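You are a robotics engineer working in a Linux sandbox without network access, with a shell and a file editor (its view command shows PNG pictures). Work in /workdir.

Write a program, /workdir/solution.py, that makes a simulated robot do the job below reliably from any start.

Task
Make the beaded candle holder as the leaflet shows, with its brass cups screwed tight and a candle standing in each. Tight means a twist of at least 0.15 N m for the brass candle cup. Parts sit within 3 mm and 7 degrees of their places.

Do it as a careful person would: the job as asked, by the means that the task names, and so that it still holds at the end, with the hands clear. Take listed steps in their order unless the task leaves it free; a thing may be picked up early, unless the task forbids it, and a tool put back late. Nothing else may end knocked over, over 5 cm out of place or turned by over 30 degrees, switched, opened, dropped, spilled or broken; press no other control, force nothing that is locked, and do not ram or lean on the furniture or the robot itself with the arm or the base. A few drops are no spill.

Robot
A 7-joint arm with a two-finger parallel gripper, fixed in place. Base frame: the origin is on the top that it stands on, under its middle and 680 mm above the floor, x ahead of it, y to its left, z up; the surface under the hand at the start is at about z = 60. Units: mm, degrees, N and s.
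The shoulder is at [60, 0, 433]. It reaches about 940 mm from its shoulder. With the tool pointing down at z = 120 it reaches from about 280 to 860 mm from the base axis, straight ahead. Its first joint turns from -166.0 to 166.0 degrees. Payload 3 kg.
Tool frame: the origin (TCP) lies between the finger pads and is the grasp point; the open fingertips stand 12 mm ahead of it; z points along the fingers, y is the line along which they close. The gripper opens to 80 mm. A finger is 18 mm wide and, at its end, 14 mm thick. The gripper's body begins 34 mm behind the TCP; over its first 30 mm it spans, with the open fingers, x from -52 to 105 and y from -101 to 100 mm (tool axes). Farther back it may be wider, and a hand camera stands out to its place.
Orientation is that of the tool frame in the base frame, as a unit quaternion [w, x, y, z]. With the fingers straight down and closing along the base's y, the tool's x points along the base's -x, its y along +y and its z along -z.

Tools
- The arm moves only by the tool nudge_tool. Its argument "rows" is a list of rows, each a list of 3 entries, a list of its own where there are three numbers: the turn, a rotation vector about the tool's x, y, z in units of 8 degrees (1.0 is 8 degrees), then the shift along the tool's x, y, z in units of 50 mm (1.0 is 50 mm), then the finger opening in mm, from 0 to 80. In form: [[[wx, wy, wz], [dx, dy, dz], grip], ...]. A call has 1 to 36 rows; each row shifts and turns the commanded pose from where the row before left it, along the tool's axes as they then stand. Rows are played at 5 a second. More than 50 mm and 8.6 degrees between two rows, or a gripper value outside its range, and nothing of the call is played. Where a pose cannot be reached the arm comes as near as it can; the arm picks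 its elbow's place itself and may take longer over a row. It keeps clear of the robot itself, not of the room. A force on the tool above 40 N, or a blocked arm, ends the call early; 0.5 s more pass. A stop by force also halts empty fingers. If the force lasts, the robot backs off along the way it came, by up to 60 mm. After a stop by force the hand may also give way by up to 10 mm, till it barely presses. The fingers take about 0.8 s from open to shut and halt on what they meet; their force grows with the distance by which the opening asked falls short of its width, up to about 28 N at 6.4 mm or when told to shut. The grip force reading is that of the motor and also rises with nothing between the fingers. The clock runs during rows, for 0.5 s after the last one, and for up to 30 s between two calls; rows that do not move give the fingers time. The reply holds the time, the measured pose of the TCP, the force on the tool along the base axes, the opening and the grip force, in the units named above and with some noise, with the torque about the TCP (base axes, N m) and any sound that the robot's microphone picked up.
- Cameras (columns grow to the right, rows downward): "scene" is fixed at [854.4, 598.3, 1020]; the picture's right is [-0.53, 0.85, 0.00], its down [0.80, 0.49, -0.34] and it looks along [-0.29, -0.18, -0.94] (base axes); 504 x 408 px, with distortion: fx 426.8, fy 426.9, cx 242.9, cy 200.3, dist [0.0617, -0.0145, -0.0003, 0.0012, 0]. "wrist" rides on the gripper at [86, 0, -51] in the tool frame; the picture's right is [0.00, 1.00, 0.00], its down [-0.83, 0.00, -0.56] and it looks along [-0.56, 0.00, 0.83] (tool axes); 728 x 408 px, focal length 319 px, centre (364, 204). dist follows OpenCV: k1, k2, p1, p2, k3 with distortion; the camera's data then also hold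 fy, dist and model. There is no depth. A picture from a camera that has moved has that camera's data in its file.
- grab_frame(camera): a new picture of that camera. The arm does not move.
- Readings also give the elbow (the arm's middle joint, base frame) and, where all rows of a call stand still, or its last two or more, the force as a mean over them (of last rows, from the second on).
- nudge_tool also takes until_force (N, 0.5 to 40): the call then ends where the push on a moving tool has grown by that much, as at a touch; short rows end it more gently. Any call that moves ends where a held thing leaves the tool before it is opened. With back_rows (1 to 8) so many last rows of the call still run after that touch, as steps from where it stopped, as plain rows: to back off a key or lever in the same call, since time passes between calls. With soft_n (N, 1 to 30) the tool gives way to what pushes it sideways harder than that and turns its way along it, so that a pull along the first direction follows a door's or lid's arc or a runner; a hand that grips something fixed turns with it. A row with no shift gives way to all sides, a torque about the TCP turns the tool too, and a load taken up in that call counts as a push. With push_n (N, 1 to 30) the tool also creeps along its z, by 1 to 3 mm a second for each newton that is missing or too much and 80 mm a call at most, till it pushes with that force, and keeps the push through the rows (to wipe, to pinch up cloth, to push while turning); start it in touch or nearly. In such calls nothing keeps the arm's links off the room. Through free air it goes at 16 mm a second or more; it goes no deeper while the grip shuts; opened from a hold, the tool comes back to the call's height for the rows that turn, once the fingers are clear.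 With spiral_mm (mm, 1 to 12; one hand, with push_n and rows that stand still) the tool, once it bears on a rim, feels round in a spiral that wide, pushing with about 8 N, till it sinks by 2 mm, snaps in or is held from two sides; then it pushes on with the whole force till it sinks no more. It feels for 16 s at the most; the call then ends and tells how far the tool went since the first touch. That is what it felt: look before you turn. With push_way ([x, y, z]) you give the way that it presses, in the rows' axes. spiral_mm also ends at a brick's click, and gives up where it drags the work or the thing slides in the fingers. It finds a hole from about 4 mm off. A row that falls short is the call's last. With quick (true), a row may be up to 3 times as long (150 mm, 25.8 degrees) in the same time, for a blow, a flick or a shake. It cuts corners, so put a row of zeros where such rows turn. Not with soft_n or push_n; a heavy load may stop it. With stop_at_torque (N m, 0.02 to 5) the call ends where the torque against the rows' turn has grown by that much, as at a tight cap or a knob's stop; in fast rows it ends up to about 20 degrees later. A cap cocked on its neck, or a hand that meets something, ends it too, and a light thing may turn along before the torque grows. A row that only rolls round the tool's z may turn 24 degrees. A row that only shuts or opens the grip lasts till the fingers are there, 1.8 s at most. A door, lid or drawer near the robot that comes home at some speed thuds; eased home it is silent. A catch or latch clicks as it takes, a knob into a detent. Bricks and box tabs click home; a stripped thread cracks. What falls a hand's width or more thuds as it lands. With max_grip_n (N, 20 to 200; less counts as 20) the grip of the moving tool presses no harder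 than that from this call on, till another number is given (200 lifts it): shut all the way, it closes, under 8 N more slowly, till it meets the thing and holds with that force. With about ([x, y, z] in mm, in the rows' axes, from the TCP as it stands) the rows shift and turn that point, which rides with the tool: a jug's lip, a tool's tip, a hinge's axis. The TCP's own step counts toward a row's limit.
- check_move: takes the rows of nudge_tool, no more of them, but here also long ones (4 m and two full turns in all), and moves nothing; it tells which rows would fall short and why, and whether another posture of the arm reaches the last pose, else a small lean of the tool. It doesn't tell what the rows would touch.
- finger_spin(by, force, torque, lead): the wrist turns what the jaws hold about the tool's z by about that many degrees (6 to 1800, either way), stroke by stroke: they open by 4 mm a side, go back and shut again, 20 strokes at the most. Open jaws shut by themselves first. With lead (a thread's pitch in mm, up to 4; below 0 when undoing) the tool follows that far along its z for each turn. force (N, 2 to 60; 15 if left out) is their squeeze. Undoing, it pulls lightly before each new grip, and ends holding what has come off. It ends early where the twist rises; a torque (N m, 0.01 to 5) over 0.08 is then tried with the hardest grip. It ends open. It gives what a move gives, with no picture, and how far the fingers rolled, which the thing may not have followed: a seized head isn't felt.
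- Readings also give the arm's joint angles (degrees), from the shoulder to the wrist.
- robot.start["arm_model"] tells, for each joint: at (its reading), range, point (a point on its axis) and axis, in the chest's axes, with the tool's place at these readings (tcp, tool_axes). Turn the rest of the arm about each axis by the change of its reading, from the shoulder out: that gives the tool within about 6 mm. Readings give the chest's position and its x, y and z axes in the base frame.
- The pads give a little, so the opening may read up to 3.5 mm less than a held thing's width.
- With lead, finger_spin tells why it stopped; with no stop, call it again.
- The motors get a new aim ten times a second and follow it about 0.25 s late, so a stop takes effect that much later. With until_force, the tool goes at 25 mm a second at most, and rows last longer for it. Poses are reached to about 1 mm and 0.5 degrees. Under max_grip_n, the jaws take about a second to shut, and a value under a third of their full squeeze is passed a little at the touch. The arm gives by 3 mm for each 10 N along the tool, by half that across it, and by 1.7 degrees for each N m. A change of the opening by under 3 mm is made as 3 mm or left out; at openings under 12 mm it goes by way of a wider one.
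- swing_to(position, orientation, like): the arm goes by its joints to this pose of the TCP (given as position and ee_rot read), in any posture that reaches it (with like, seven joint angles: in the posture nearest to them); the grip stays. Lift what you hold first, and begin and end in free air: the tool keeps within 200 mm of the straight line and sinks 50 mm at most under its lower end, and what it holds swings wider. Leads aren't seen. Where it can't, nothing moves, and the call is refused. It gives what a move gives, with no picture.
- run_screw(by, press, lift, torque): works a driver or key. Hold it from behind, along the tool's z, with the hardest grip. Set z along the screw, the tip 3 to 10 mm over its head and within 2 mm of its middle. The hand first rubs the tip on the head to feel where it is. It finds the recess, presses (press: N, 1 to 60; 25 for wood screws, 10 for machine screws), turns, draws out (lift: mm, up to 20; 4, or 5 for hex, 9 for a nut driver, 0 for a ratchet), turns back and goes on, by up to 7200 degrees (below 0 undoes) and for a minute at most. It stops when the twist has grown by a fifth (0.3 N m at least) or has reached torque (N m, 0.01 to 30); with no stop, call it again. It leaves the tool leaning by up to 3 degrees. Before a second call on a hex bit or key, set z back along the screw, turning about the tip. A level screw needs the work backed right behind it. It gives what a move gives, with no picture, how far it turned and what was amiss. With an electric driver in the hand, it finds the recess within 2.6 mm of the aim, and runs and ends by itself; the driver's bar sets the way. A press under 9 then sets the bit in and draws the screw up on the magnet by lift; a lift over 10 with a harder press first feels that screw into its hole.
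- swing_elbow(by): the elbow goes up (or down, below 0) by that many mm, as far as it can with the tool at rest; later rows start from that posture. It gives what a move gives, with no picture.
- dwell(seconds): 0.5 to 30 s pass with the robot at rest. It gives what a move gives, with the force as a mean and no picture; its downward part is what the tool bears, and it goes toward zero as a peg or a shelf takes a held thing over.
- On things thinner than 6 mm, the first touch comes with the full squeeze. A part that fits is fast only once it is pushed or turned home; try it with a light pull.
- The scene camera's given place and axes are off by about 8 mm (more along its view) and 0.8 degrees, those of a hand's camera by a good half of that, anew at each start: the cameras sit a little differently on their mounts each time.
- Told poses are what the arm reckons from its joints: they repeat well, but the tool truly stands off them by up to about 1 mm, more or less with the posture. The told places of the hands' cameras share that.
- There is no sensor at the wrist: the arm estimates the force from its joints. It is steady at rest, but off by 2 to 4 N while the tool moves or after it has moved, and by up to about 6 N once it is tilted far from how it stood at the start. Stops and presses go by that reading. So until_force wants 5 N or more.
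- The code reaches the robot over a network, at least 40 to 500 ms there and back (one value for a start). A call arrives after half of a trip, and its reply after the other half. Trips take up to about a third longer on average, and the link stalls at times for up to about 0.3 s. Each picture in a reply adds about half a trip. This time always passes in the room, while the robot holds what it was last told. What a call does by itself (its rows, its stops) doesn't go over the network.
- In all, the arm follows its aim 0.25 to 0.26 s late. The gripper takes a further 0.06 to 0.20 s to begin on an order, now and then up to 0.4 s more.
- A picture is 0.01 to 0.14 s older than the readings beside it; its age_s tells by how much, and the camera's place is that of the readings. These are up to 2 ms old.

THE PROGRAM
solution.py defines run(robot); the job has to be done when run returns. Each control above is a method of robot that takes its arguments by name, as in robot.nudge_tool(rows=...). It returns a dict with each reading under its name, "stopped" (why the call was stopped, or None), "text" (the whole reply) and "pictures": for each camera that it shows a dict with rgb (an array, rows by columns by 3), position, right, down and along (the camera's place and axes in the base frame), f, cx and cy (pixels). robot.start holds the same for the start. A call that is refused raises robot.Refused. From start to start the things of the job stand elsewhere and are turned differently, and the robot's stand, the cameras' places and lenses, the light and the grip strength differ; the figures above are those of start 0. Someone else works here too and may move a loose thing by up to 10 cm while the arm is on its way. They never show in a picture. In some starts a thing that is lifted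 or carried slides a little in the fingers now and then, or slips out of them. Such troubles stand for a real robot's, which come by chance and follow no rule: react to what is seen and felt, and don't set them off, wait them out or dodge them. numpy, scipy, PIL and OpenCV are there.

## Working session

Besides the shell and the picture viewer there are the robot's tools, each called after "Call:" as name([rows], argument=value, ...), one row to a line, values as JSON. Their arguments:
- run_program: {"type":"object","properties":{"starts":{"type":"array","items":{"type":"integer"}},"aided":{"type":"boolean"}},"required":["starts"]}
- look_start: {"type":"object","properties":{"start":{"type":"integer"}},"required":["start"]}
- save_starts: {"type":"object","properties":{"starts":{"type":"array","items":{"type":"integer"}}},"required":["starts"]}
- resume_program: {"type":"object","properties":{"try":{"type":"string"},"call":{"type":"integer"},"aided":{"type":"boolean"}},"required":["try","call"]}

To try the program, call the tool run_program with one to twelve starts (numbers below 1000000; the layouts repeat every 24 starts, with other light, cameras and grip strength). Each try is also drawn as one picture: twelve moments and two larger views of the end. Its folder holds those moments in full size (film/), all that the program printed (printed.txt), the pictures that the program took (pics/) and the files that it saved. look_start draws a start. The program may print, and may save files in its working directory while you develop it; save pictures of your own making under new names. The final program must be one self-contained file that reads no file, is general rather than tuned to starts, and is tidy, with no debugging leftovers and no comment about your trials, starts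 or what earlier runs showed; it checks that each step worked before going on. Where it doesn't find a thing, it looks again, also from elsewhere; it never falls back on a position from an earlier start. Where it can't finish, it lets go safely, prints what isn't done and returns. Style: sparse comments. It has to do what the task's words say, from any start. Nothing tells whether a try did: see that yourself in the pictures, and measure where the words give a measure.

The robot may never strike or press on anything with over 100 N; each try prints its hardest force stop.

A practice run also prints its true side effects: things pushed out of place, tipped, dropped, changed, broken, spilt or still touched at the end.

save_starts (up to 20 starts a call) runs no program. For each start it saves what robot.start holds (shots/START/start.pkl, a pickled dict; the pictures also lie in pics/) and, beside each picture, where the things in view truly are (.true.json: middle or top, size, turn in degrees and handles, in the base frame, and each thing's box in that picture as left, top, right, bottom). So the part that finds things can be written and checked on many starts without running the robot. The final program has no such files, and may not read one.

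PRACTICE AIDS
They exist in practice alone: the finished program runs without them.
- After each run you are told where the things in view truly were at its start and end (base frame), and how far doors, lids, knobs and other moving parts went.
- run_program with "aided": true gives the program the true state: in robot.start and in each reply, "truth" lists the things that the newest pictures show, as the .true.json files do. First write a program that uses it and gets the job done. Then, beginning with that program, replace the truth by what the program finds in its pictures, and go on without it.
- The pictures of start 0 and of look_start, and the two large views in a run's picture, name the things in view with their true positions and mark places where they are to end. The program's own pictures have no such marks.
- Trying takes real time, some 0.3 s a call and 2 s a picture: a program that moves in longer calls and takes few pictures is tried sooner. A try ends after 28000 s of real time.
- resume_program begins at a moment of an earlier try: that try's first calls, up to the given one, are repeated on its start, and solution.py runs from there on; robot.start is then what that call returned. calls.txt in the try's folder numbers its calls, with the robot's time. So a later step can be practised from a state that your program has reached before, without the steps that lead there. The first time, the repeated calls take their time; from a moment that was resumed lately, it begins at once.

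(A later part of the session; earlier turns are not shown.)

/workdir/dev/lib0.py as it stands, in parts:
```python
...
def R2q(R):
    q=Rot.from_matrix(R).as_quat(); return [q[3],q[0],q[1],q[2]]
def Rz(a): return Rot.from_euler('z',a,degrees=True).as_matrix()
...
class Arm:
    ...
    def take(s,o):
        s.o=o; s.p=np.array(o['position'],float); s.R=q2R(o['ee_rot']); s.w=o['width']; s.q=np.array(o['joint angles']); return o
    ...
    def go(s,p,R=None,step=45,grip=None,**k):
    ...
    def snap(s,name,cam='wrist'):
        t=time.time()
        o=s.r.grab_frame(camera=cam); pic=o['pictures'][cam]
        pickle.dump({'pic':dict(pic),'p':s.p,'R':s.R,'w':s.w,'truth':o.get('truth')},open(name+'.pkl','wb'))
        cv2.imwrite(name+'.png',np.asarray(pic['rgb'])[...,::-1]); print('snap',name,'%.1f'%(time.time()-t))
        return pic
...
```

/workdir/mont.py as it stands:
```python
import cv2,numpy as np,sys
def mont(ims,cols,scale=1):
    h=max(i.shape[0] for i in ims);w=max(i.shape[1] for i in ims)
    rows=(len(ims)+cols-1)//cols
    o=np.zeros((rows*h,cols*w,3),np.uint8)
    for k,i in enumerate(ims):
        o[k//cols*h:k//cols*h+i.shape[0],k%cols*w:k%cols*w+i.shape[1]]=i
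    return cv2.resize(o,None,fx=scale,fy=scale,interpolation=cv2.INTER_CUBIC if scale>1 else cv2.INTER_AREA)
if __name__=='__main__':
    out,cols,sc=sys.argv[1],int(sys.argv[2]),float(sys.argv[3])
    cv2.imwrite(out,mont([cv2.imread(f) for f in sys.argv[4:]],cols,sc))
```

View /workdir/v/a.png

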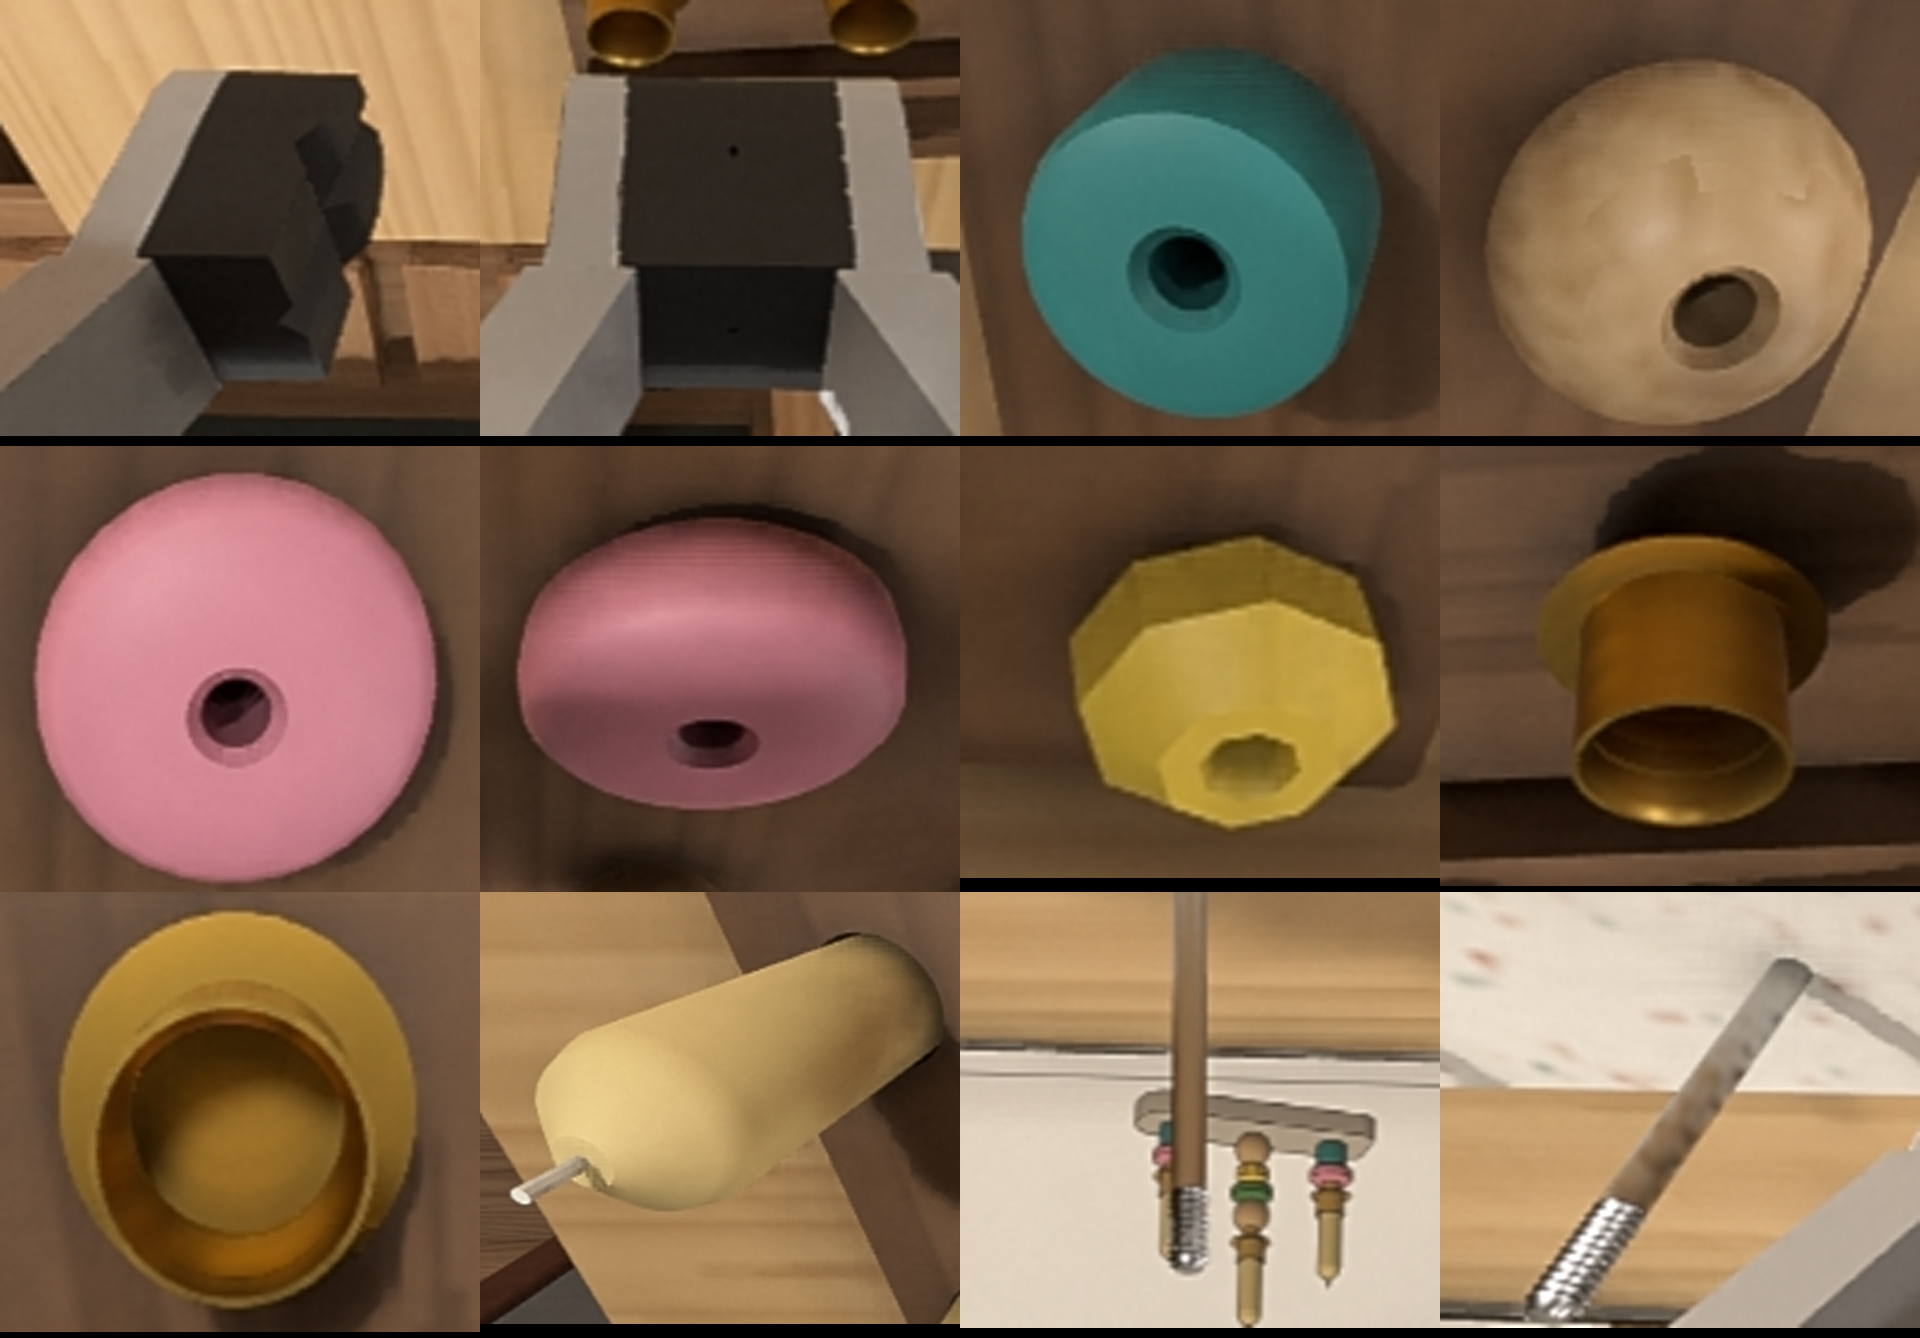

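```bash
cd /workdir; cat > dev/meas.py <<'E'
import pickle,glob,json,numpy as np,cv2,sys
from scipy.spatial.transform import Rotation as Rot
from scipy.optimize import least_squares
from scipy.ndimage import map_coordinates
np.set_printoptions(precision=2,suppress=True,linewidth=200)
class V:
    def __init__(s,f):
        d=pickle.load(open(f,'rb')); p=d['pic']; s.name=f; s.d=d
        s.rgb=np.asarray(p['rgb']); s.C0=np.array(p['position']); s.A0=np.stack([p['right'],p['down'],p['along']],1); s.f=p['f']; s.c=np.array([p['cx'],p['cy']])
        im=cv2.GaussianBlur(s.rgb.astype(np.float32),(0,0),0.6)+8
        t=im.sum(2,keepdims=True)
        s.feat=np.concatenate([im/t*6,np.log(t)*.6],2)
    def cam(s,e): return s.C0+s.A0@e[:3], s.A0@Rot.from_rotvec(e[3:6],degrees=True).as_matrix()
    def proj(s,X,e):
        C,A=s.cam(e); Y=(X-C)@A; return Y[...,:2]/Y[...,2:]*s.f+s.c
    def edge(s,P,N,L):
        t=np.arange(-L-1,L+1.01,.5); Q=P[:,None]+t[None,:,None]*N[:,None]
        S=cv2.remap(s.feat,Q[...,0].astype(np.float32),Q[...,1].astype(np.float32),cv2.INTER_LINEAR,borderMode=cv2.BORDER_REPLICATE)
        G=np.linalg.norm(S[:,2:]-S[:,:-2],axis=2); t=t[1:-1]
        k=np.argmax((G*np.exp(-.5*(t/L)**2))[:,1:-1],1)+1; i=np.arange(len(P))
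        a,b,c=G[i,k-1],G[i,k],G[i,k+1]
        ok=(b>=a)&(b>=c)&(b>.04)&(Q.min(1)>1).all(1)&(Q[...,0].max(1)<726)&(Q[...,1].max(1)<406)
        ok&=~((P[:,1]>300)&((abs(P[:,0]-364)>100)))
        return t[k]+.25*(a-c)/np.minimum(a-2*b+c,-1e-9),ok
PH=np.linspace(0,2*np.pi,72,endpoint=False)
def rings(prof): 
    prof=np.array(prof,float); return np.stack([prof[:,:1]*np.cos(PH),prof[:,:1]*np.sin(PH),prof[:,1:]+0*PH],2).reshape(-1,3)
def ball(p): a=np.radians(np.linspace(-70,70,15)); return rings(np.c_[p[0]*np.cos(a),p[1]+p[2]*np.sin(a)])
def rrect(L,W,r,z):
    out=[]
    for k,(sx,sy) in enumerate([(1,1),(-1,1),(-1,-1),(1,-1)]):
        a=np.radians(np.linspace(0,90,10)+90*k); out+=list(np.c_[sx*(L-r)+r*np.cos(a),sy*(W-r)+r*np.sin(a),0*a+z])
    return np.array(out)
def hullpts(U,step=4):
    h=cv2.convexHull(U.astype(np.float32),returnPoints=False)[:,0]; h2=np.roll(h,-1)
    l=np.linalg.norm(U[h2]-U[h],axis=1); c=np.r_[0,np.cumsum(l)]; s=np.arange(0,c[-1],step); k=np.searchsorted(c,s,'right')-1
    w=(s-c[k])/l[k]; T=(U[h2]-U[h])[k]/l[k,None]; N=np.c_[T[:,1],-T[:,0]]
    return h[k],h2[k],w,N
shape={'teal':[14.5,2,22,24],'pink':[20,3.5,12.5,16],'wood':[16,15,16,30],'cup':[19,13,13.5,33],'base':[115,33,28,22],'candle':[11,66,4,78]}
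def parts(k,p):
    if k=='teal': return [rings([(p[0],p[1]),(p[0],p[2])]),rings([(3.6,p[3]-1.5)])]
    if k=='pink': return [rings([(p[0]-1.5,p[1]-1),(p[0],p[1]+1),(p[0],p[2]-1),(p[0]-1.5,p[2]+1),(5,p[3])])]
    if k=='wood': return [ball(p)]
    if k=='cup': return [rings([(p[0],p[1]-1.5),(p[0],p[1])]),rings([(p[2],p[3])])]
    if k=='base': return [np.r_[rrect(*p[:3],0),rrect(*p[:4])]]
    if k=='candle': return [rings([(p[0],16),(p[0],p[1]),(p[2],p[3])])]
if __name__=='__main__':
    vs=[V(f) for f in sorted(glob.glob('runs/005_start15/[bc]*.pkl')+glob.glob('runs/004_start15/[bc]*.pkl'))]
    obj=[('teal',348,265,8),('teal',271,199,8),('pink',265,127,8),('pink',337,122,8),('pink',723,323,8),('wood',342,193,8),('wood',276,271,8),('teal',354,337,8),('cup',744,108,8),('cup',737,180,8),('cup',730,252,8),('base',545,230,0),('candle',815,115,8),('candle',808,187,8),('candle',801,259,8)]
    keys=list(shape)
    x0=np.r_[np.zeros(8),np.array([o[1:3] for o in obj],float).ravel(),np.concatenate([shape[k] for k in keys])]; x=x0.copy()
    n=len(obj)
    def model(x,i):
        k=obj[i][0]; j=8+2*n+4*keys.index(k); ps=parts(k,x[j:j+4])
        if k=='base': ps=[p@Rot.from_euler('z',x[7],degrees=True).as_matrix().T for p in ps]
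        return [p+[x[8+2*i],x[9+2*i],obj[i][3]+x[6]] for p in ps]
    for L in (12,8,5,3,3):
        M=[]
        for vi,v in enumerate(vs):
            C,A=v.cam(x)
            for i in range(n):
                for j,X in enumerate(model(x,i)):
                    if ((X-C)@A[:,2]).min()<40: continue
                    U=v.proj(X,x); a,b,w,N=hullpts(U); P=U[a]*(1-w[:,None])+U[b]*w[:,None]
                    t,ok=v.edge(P,N,L)
                    if obj[i][0]=='teal' and j==1 and L>3: continue
                    if ok.sum()>5: M.append((vi,i,j,a[ok],b[ok],w[ok,None],N[ok],(P+t[:,None]*N)[ok]))
        def res(x):
            mo=[model(x,i) for i in range(n)]; cams=[v.cam(x) for v in vs]; r=[]
            for vi,i,j,a,b,w,N,Q in M:
                X=mo[i][j]; C,A=cams[vi]; Y=(X[a]*(1-w)+X[b]*w-C)@A
                r.append(((Y[:,:2]/Y[:,2:]*vs[vi].f+vs[vi].c-Q)*N).sum(1))
            return np.concatenate(r+[(x-x0)*np.r_[np.ones(8+2*n)*.1,np.ones(24)*(3 if L>5 else .3)]])
        s=least_squares(res,x,loss='cauchy',f_scale=L/5,max_nfev=15); x=s.x
        print(L,np.median(abs(s.fun)),x[:8],(x-x0)[8:8+2*n]); print({k:x[8+2*n+4*i:][:4].round(2).tolist() for i,k in enumerate(keys)})
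    np.save('dev/x15.npy',x)
    for v in vs:
        im=cv2.resize(v.rgb[...,::-1],None,fx=2,fy=2,interpolation=cv2.INTER_CUBIC); C,A=v.cam(x)
        for i in range(n):
            for X in model(x,i):
                if ((X-C)@A[:,2]).min()<40: continue
                U=v.proj(X,x); a,b,w,N=hullpts(U); P=U[a]*(1-w[:,None])+U[b]*w[:,None]
                for p in P: cv2.circle(im,tuple(np.round((p*2+.5)*8).astype(int)),6,(255,0,0),-1,cv2.LINE_AA,3)
        cv2.imwrite('v/m_'+v.name[5:8]+v.name.split('/')[-1][:-4]+'.png',im)
E
time python3 dev/meas.py; python3 mont.py v/a.png 2 0.68 v/m_005base3.png v/m_005cup1.png v/m_005bead2.png v/m_005bead5.png v/m_005cup4.png v/m_004base0.png
```

```text
12 0.7773403039172911 [-3.29 -1.69 -0.25 -0.48 -0.63 -0.41  1.77 -0.02] [-0.09  0.85 -0.43  0.73 -0.26  1.17 -0.42  0.54 -0.94  1.04  0.41  1.07  0.42  0.65 -0.28  0.4   0.22  0.7  -0.41  0.62 -0.67  0.41 -1.15  0.76 -0.55  1.45 -0.6   0.81 -0.97  0.13]
{'teal': [14.22, 0.5, 20.04, 24.0], 'pink': [19.65, 1.27, 10.17, 16.0], 'wood': [16.44, 13.04, 16.49, 30.0], 'cup': [18.23, 11.18, 11.98, 30.92], 'base': [114.59, 32.82, 26.86, 20.49], 'candle': [11.12, 68.78, 8.99, 77.76]}
8 0.4600162607204774 [-3.19 -1.84 -0.38 -0.51 -0.68 -0.46  1.31 -0.  ] [-0.19  0.96 -0.66  0.89 -0.35  1.06 -0.43  0.4  -1.03  1.01  0.33  1.05  0.11  0.6  -0.42  0.55 -0.54  1.12 -0.73  0.78 -0.87  0.46 -1.47  0.81 -0.88  1.25 -0.58  0.75 -1.34 -0.12]
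{'teal': [14.66, 0.45, 20.93, 24.0], 'pink': [20.26, 1.79, 10.76, 16.0], 'wood': [16.97, 13.54, 17.02, 30.0], 'cup': [18.95, 11.58, 12.66, 31.52], 'base': [114.24, 32.77, 23.76, 21.07], 'candle': [11.19, 71.8, 8.96, 79.26]}
5 0.40404249923443547 [-3.15 -1.89 -0.35 -0.51 -0.69 -0.47  1.84  0.01] [-0.23  0.94 -0.65  0.85 -0.35  1.05 -0.45  0.39 -1.05  1.02  0.29  1.02  0.09  0.59 -0.43  0.53 -0.59  1.14 -0.82  0.81 -0.93  0.48 -2.01  0.76 -0.66  1.27 -0.35  0.83 -0.75  0.18]
{'teal': [14.65, -0.19, 20.36, 24.0], 'pink': [20.27, 1.19, 10.2, 16.0], 'wood': [16.98, 12.94, 17.12, 30.0], 'cup': [19.01, 11.01, 12.66, 31.0], 'base': [113.42, 32.88, 20.82, 20.34], 'candle': [11.14, 72.28, 8.62, 78.81]}
3 0.3459353001812894 [-3.15 -1.91 -0.31 -0.51 -0.68 -0.48  2.16  0.03] [-0.25  0.93 -0.66  0.82 -0.35  1.03 -0.45  0.39 -1.07  1.02  0.29  1.01  0.09  0.58 -0.45  0.54 -0.58  1.12 -0.83  0.8  -0.93  0.49 -2.69  0.74 -0.47  1.28 -0.22  0.86 -0.42  0.38]
{'teal': [14.64, -0.59, 19.99, 22.39], 'pink': [20.28, 0.83, 9.84, 16.0], 'wood': [16.98, 12.56, 17.11, 30.0], 'cup': [19.0, 10.53, 12.62, 30.61], 'base': [112.67, 32.98, 17.98, 19.77], 'candle': [11.1, 71.91, 8.47, 78.39]}
3 0.3471243614361651 [-3.15 -1.94 -0.3  -0.51 -0.68 -0.48  2.23  0.03] [-0.25  0.92 -0.67  0.8  -0.34  1.01 -0.44  0.36 -1.08  1.04  0.28  1.    0.09  0.56 -0.46  0.53 -0.6   1.11 -0.82  0.8  -0.93  0.49 -3.37  0.74 -0.36  1.26 -0.19  0.87 -0.3   0.43]
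{'teal': [14.64, -0.69, 19.89, 21.54], 'pink': [20.28, 0.75, 9.75, 16.0], 'wood': [16.98, 12.46, 17.13, 30.0], 'cup': [18.99, 10.39, 12.62, 30.52], 'base': [112.03, 33.01, 16.95, 19.61], 'candle': [11.08, 71.89, 8.48, 78.33]}
real	0m40.217s
user	0m51.474s
sys	0m0.711s
```

View /workdir/v/a.png

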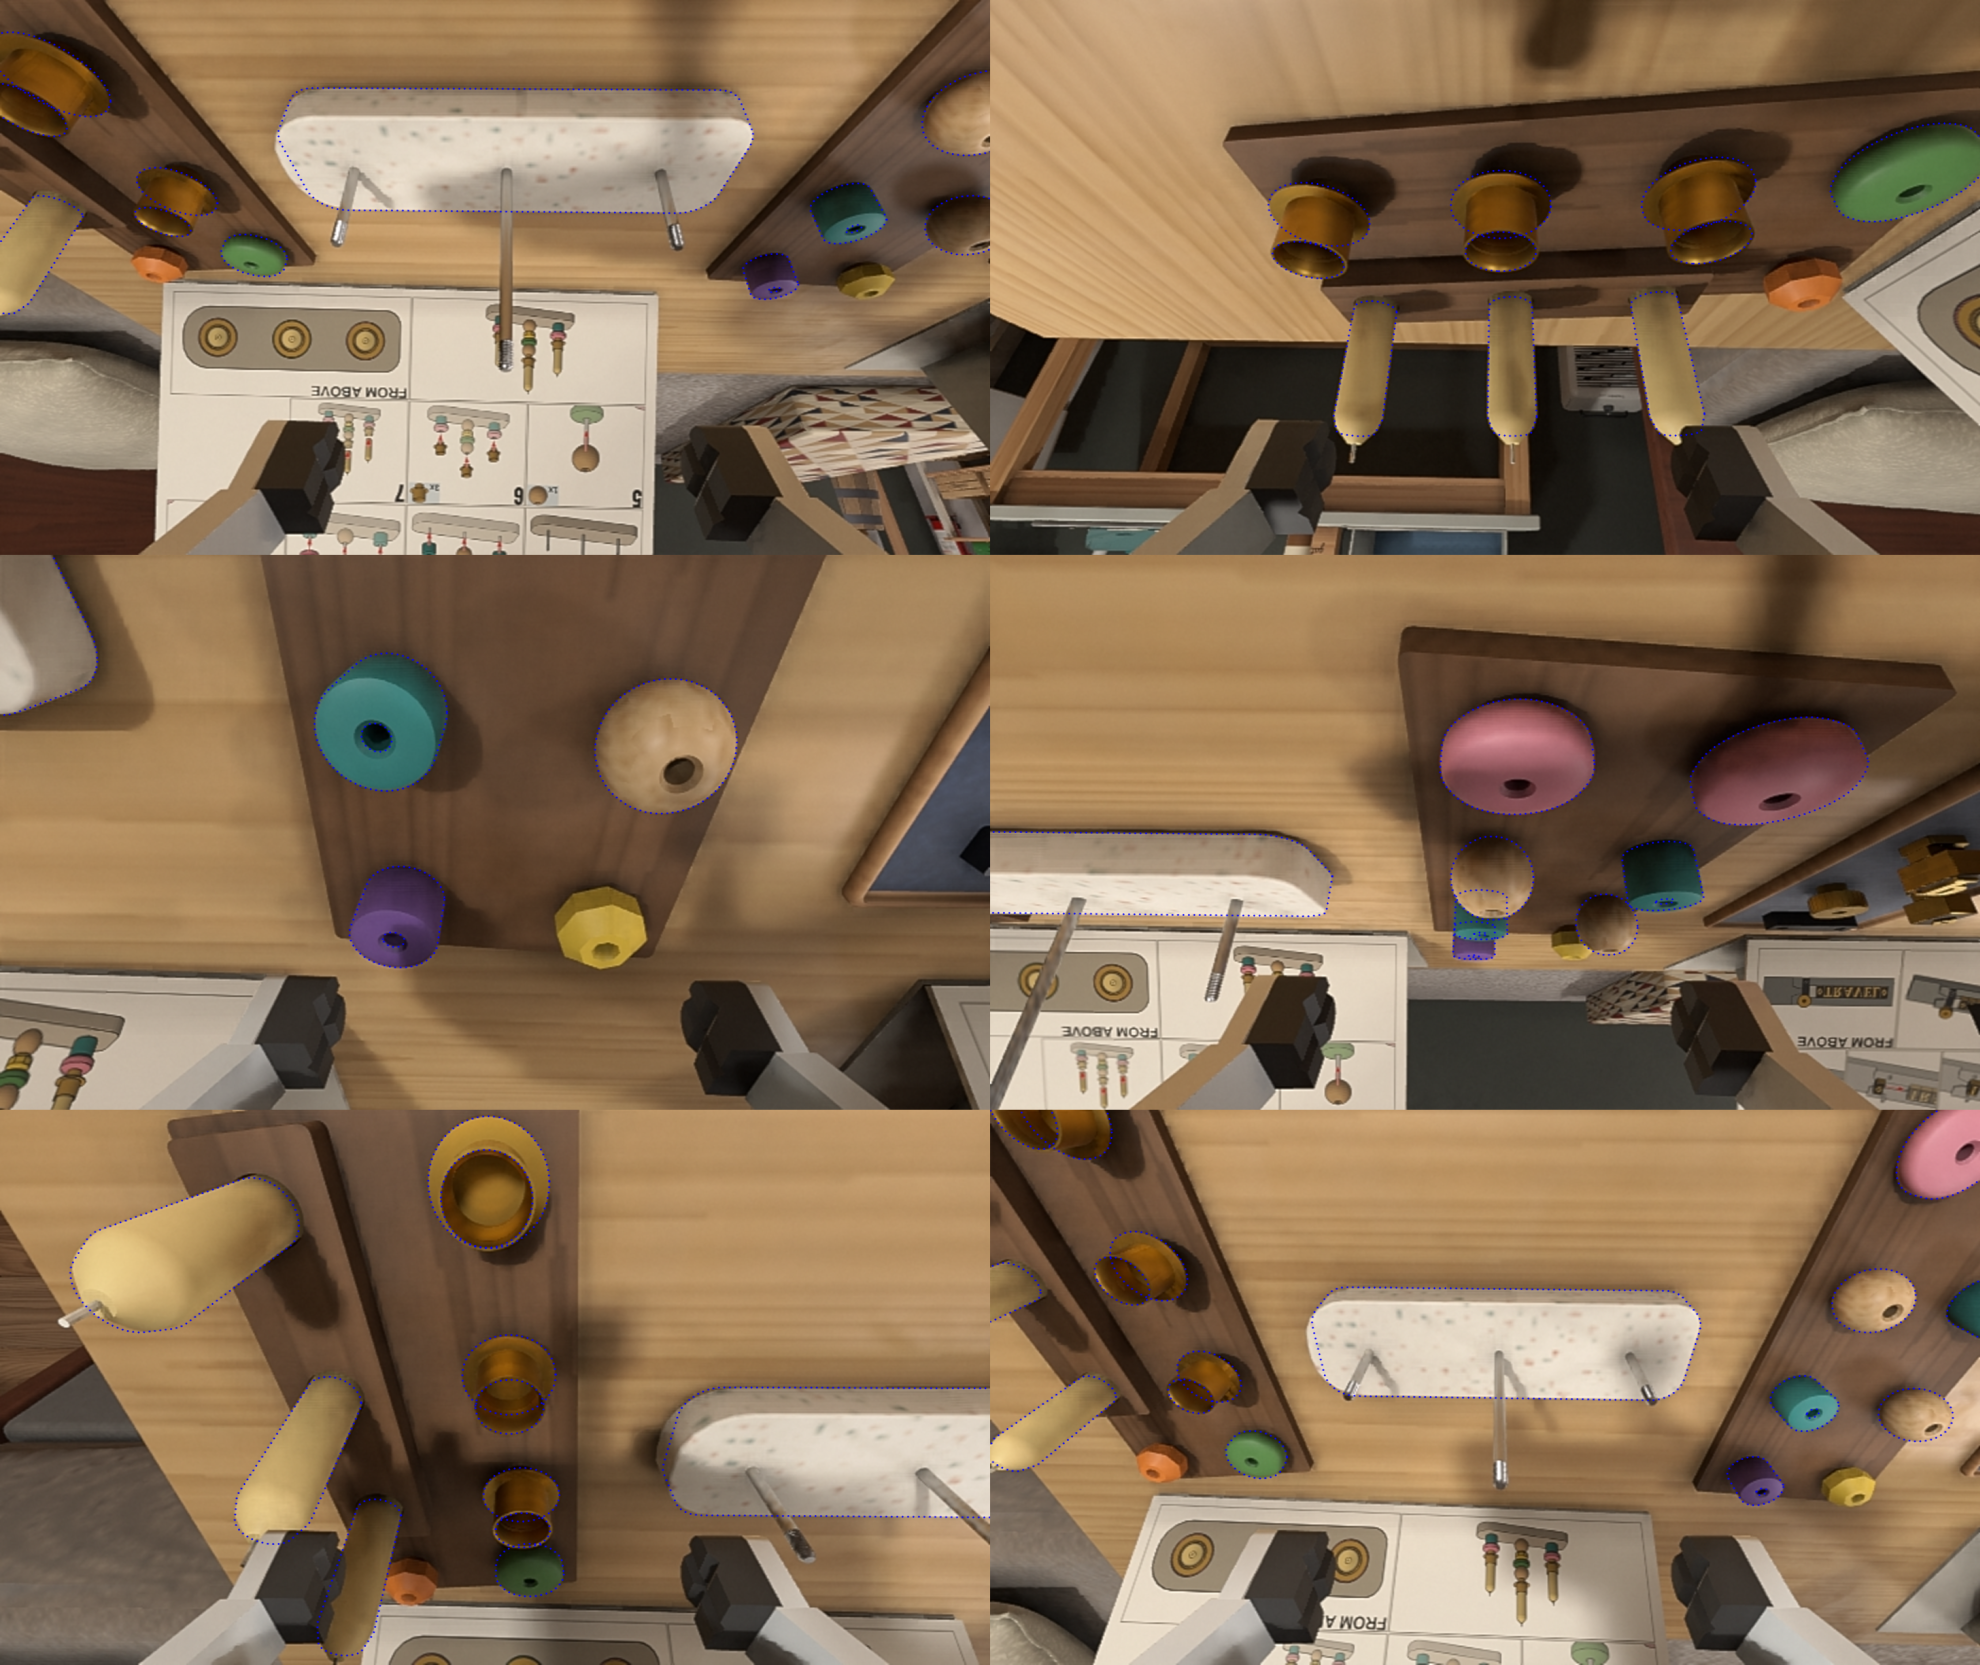

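```bash
cd /workdir; cat > dev/meas2.py <<'E'
import sys; sys.path.insert(0,'dev'); sys.path.insert(0,'.')
from meas import *
from mont import mont
x=np.load('dev/x15.npy')
def warp(v,o,u,w,W,H,s):
    g=np.stack(np.meshgrid(np.arange(W)/s,np.arange(H)/s),2); X=np.array(o)+g[...,:1]*u+g[...,1:]*w
    U=v.proj(X,x).astype(np.float32); im=cv2.remap(v.rgb[...,::-1],U[...,0],U[...,1],cv2.INTER_CUBIC)
    for k in range(0,W,10*s): im[::3,k]=(255,0,0) if k%(50*s) else (0,0,255)
    for k in range(0,H,10*s): im[k,::3]=(255,0,0) if k%(50*s) else (0,0,255)
    return im
ims=[]
for n in ['base7','base9']:
    ims.append(warp(V(f'runs/005_start15/{n}.pkl'),[544.4-120,230.7+40,22],np.array([1,0,0]),np.array([0,-1,0]),960,320,4))
for n in ['base3','base2']:
    ims.append(warp(V(f'runs/005_start15/{n}.pkl'),[544.4-120,230.7,140],np.array([1,0,0]),np.array([0,0,-1]),960,560,4))
a=np.vstack([np.hstack(ims[:2]),np.hstack(ims[2:])])
ims=[warp(V(f'runs/005_start15/cup1.pkl'),[807.8,187.9-30,98],np.array([0,1,0]),np.array([0,0,-1]),480,720,8)]
v=V('runs/004_start15/leaf0.pkl')
C,A=v.cam(x)
# leaflet corners by triangulation of the two views
def ray(v,p):
    C,A=v.cam(x); d=A@np.r_[(np.array(p)-v.c)/v.f,1]; return C,d/np.linalg.norm(d)
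def tri(obs):
    M=np.zeros((3,3));b=np.zeros(3)
    for f,p in obs:
        C,d=ray(V(f),p); P=np.eye(3)-np.outer(d,d); M+=P; b+=P@C
    return np.linalg.solve(M,b)
L='runs/004_start15/'
print(tri([(L+'leaf0.pkl',(175/1.3,68/1.3)),(L+'base0.pkl',(158/1.3,369/1.3))]))
print(tri([(L+'leaf0.pkl',(714/1.3,81/1.3)),(L+'base0.pkl',(632/1.3,385/1.3)),(L+'leaf3.pkl',((1754-946)/1.3,(626-530)/1.3))]))
print(tri([(L+'leaf0.pkl',(165/1.3,456/1.3)),(L+'leaf2.pkl',(179/1.3,(1020-530)/1.3))]))
print(tri([(L+'leaf1.pkl',((1598-946)/1.3,502/1.3)),(L+'leaf0.pkl',(702/1.3,464/1.3))]))
cv2.imwrite('v/a.png',a)
E
python3 dev/meas2.py
```

```text
[832.84 385.98   3.24]
[410.2  397.59   2.51]
[829.68 523.19 265.28]
[403.59 580.14 263.21]
```

View /workdir/v/a.png

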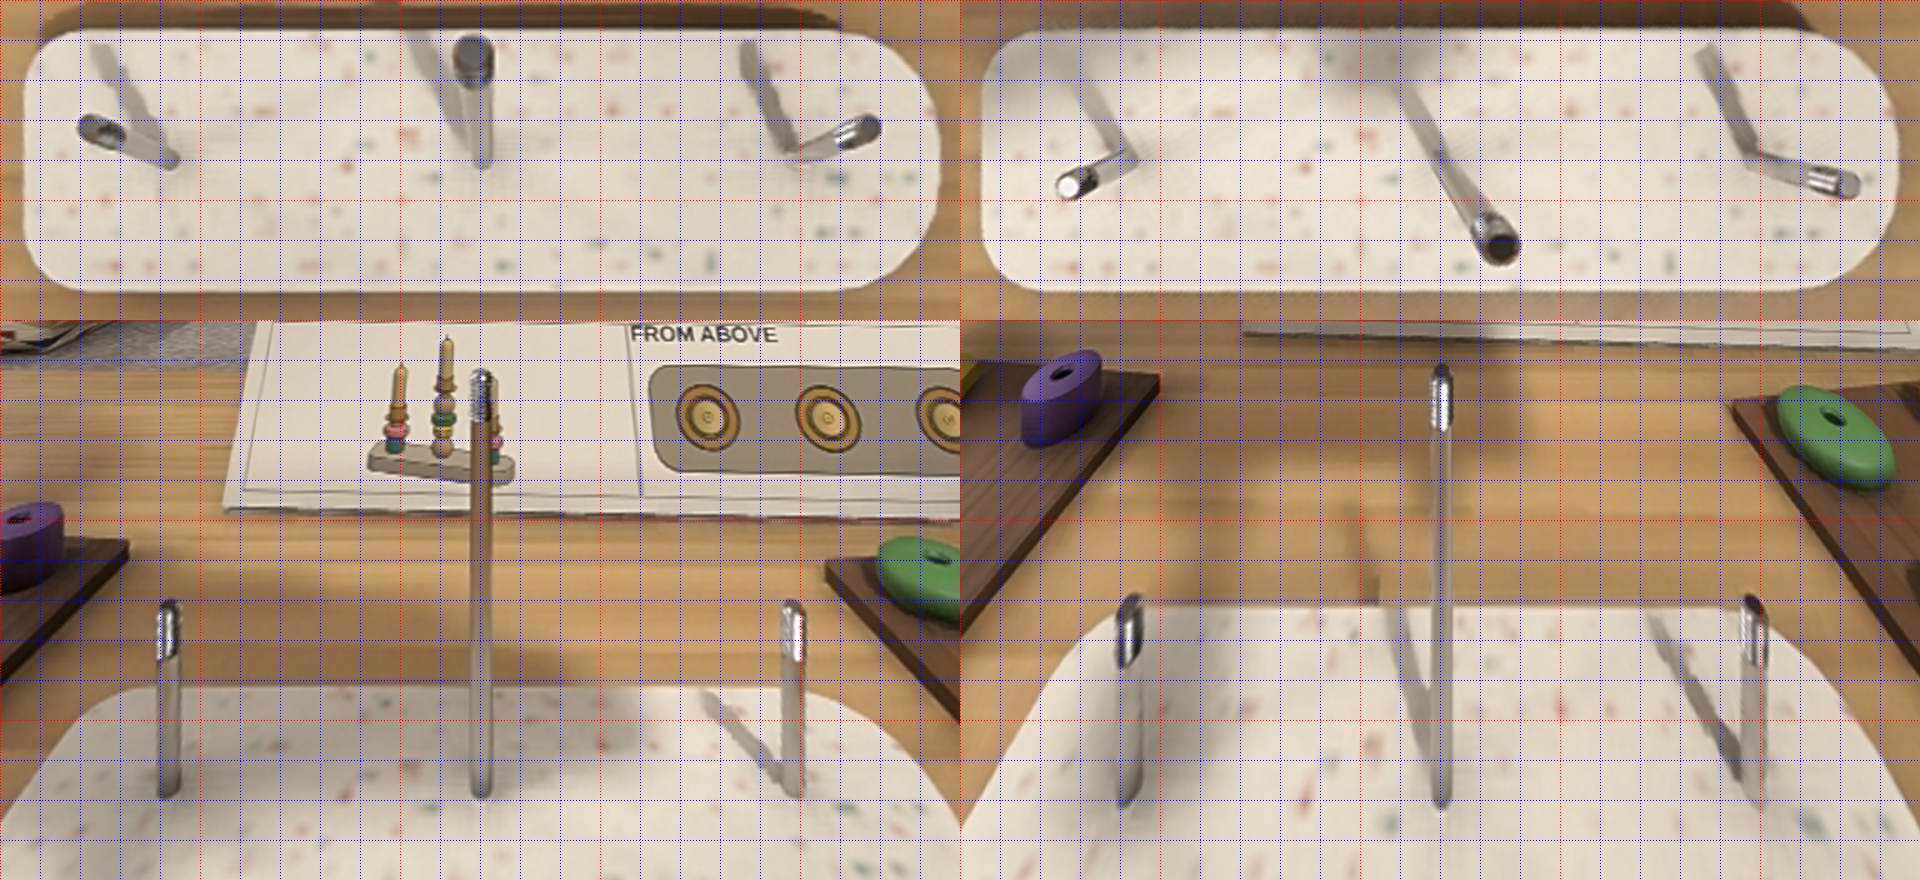

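```bash
cd /workdir; cat dev/lib0.py > solution.py; cat >> solution.py <<'E'
def run(robot):
    a=Arm(robot)
    pic=robot.start['pictures']['scene']; C=np.array(pic['position']); al=np.array(pic['along'])
    print(C,al)
    a.go(a.p+[0,0,200])
    P=C+al*400
    # tool z along +y-ish horizontal, seen from above
    zt=np.array(pic['right']); 
    if zt[0]<0: zt=-zt
    for k,roll in enumerate([0,90,180,-90]):
        xt=-al; R=np.stack([xt,np.cross(zt,xt),zt],1)@Rz(roll)
        try:
            a.take(robot.swing_to(position=list(P+zt*110),orientation=R2q(R))); print(a.p,a.q); a.snap(f'h{k}','scene')
        except robot.Refused as e: print(e)
    zt=-al; xt=np.array(pic['right'])
    for k,roll in enumerate([0,180]):
        R=np.stack([xt,np.cross(zt,xt),zt],1)@Rz(roll)
        try:
            a.take(robot.swing_to(position=list(C+al*250),orientation=R2q(R))); print(a.p,a.q); a.snap(f'g{k}','scene')
        except robot.Refused as e: print(e)
E
```

```text
(no output)
```

Call:
run_program(starts=[20])

```text
start 20: the program ran to its end; ended at 25 s after 11 calls; force stops 0; side effects: none; picture: runs/006_start20/film.png
truly, at the start (base frame, mm): teal drum bead middle [396.0, 230.0, 20.0], turned 0.0 degrees; pink saucer bead middle [324.0, 85.0, 16.0], turned 0.0 degrees; wooden ball bead middle [396.0, 158.0, 23.0], turned 0.0 degrees; yellow faceted bead middle [323.0, 301.0, 19.0], turned 0.0 degrees; green saucer bead middle [795.0, 198.0, 16.0], turned -8.0 degrees; wooden ball bead middle [324.0, 229.0, 23.0], turned 0.0 degrees; teal drum bead middle [324.0, 157.0, 20.0], turned 0.0 degrees; pink saucer bead middle [396.0, 86.0, 16.0], turned 0.0 degrees; beeswax candle middle [837.0, -25.0, 51.0], turned -8.0 degrees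; beeswax candle middle [847.0, 46.0, 51.0], turned -8.0 degrees; beeswax candle middle [857.0, 117.0, 51.0], turned -8.0 degrees; brass candle cup middle [766.0, -16.0, 25.0], turned -98.0 degrees; brass candle cup middle [776.0, 56.0, 25.0], turned -98.0 degrees; brass candle cup middle [785.0, 127.0, 25.0], turned -98.0 degrees; blank type spacer middle [203.0, 90.0, 14.0], turned 0.0 degrees; bead board middle [360.0, 194.0, 7.0], turned 0.0 degrees
truly, at the end (base frame, mm): teal drum bead middle [396.0, 230.0, 20.0], turned 0.0 degrees; green saucer bead middle [795.0, 198.0, 16.0], turned -8.0 degrees; beeswax candle middle [837.0, -25.0, 51.0], turned -8.0 degrees; beeswax candle middle [847.0, 46.0, 51.0], turned -8.0 degrees; brass candle cup middle [766.0, -16.0, 25.0], turned -98.0 degrees; brass candle cup middle [776.0, 56.0, 25.0], turned -98.0 degrees
[ 631.5  -66.7 1018.2] [-0.04  0.14 -0.99]
go [ 439.3 -139.4  474.5] n 5 err [-1.   0.1 -0.4] [-0.   -0.11 -0.  ] q [-19.4 -27.3  -0.8 139.8  -0.3  67.4 -19.8] F [-2.0, 0.6, 2.0] w 80.0 None [] t 0.8 clk 1.8
[723.6  17.2 622.7] [-11.7  -3.6  12.7 113.9 146.4  24.3  40.5]
snap h0 0.7
[723.6  17.2 622.6] [ 80.4 -13.3 -74.8 111.4 152.8  18.1 111.7]
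snap h1 0.6
[723.4  17.1 622.7] [ -38.2   -4.7   38.5  114.3  145.2   25.3 -136.2]
snap h2 0.7
[723.5  17.4 622.5] [-21.4  -3.9  22.2 114.1 146.2  24.7 -48.7]
snap h3 0.5
it found no way there; nothing moved
it found no way there; nothing moved
```

```bash
cd /workdir; cat > dev/hand.py <<'E'
import sys; sys.path.insert(0,'.')
import pickle,numpy as np,cv2
from mont import mont
ims=[]
for k,(u,off) in enumerate([((0,1,0),(20,0,0)),((1,0,0),(0,0,0)),((0,1,0),(-20,0,0)),((1,0,0),(0,0,0))]):
    d=pickle.load(open(f'runs/006_start20/h{k}.pkl','rb')); p=d['pic']; s=3
    g=np.stack(np.meshgrid(np.arange(-160*s,160*s)/s,np.arange(-270*s,30*s)/s),2)
    X=d['p']+(g[...,:1]*np.array(u)+g[...,1:]*np.array([0,0,1])+off)@d['R'].T
    A=np.stack([p['right'],p['down'],p['along']],1); Y=((X-p['position'])@A).reshape(-1,3)
    U=cv2.projectPoints(Y,np.zeros(3),np.zeros(3),np.array([[p['f'],0,p['cx']],[0,p['fy'],p['cy']],[0,0,1]]),np.array(p['dist']))[0].reshape(g.shape).astype(np.float32)
    im=cv2.remap(np.asarray(p['rgb'])[...,::-1],U[...,0],U[...,1],cv2.INTER_CUBIC)
    for x in range(-160,160,20): im[::4,(x+160)*s]=(0,0,255) if x%100==0 else (255,0,0)
    for z in range(-260,30,20): im[(z+270)*s,::4]=(0,0,255) if z%100==0 else (255,0,0)
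    ims.append(im)
cv2.imwrite('v/a.png',mont(ims,2))
E
python3 dev/hand.py
```

```text
(no output)
```

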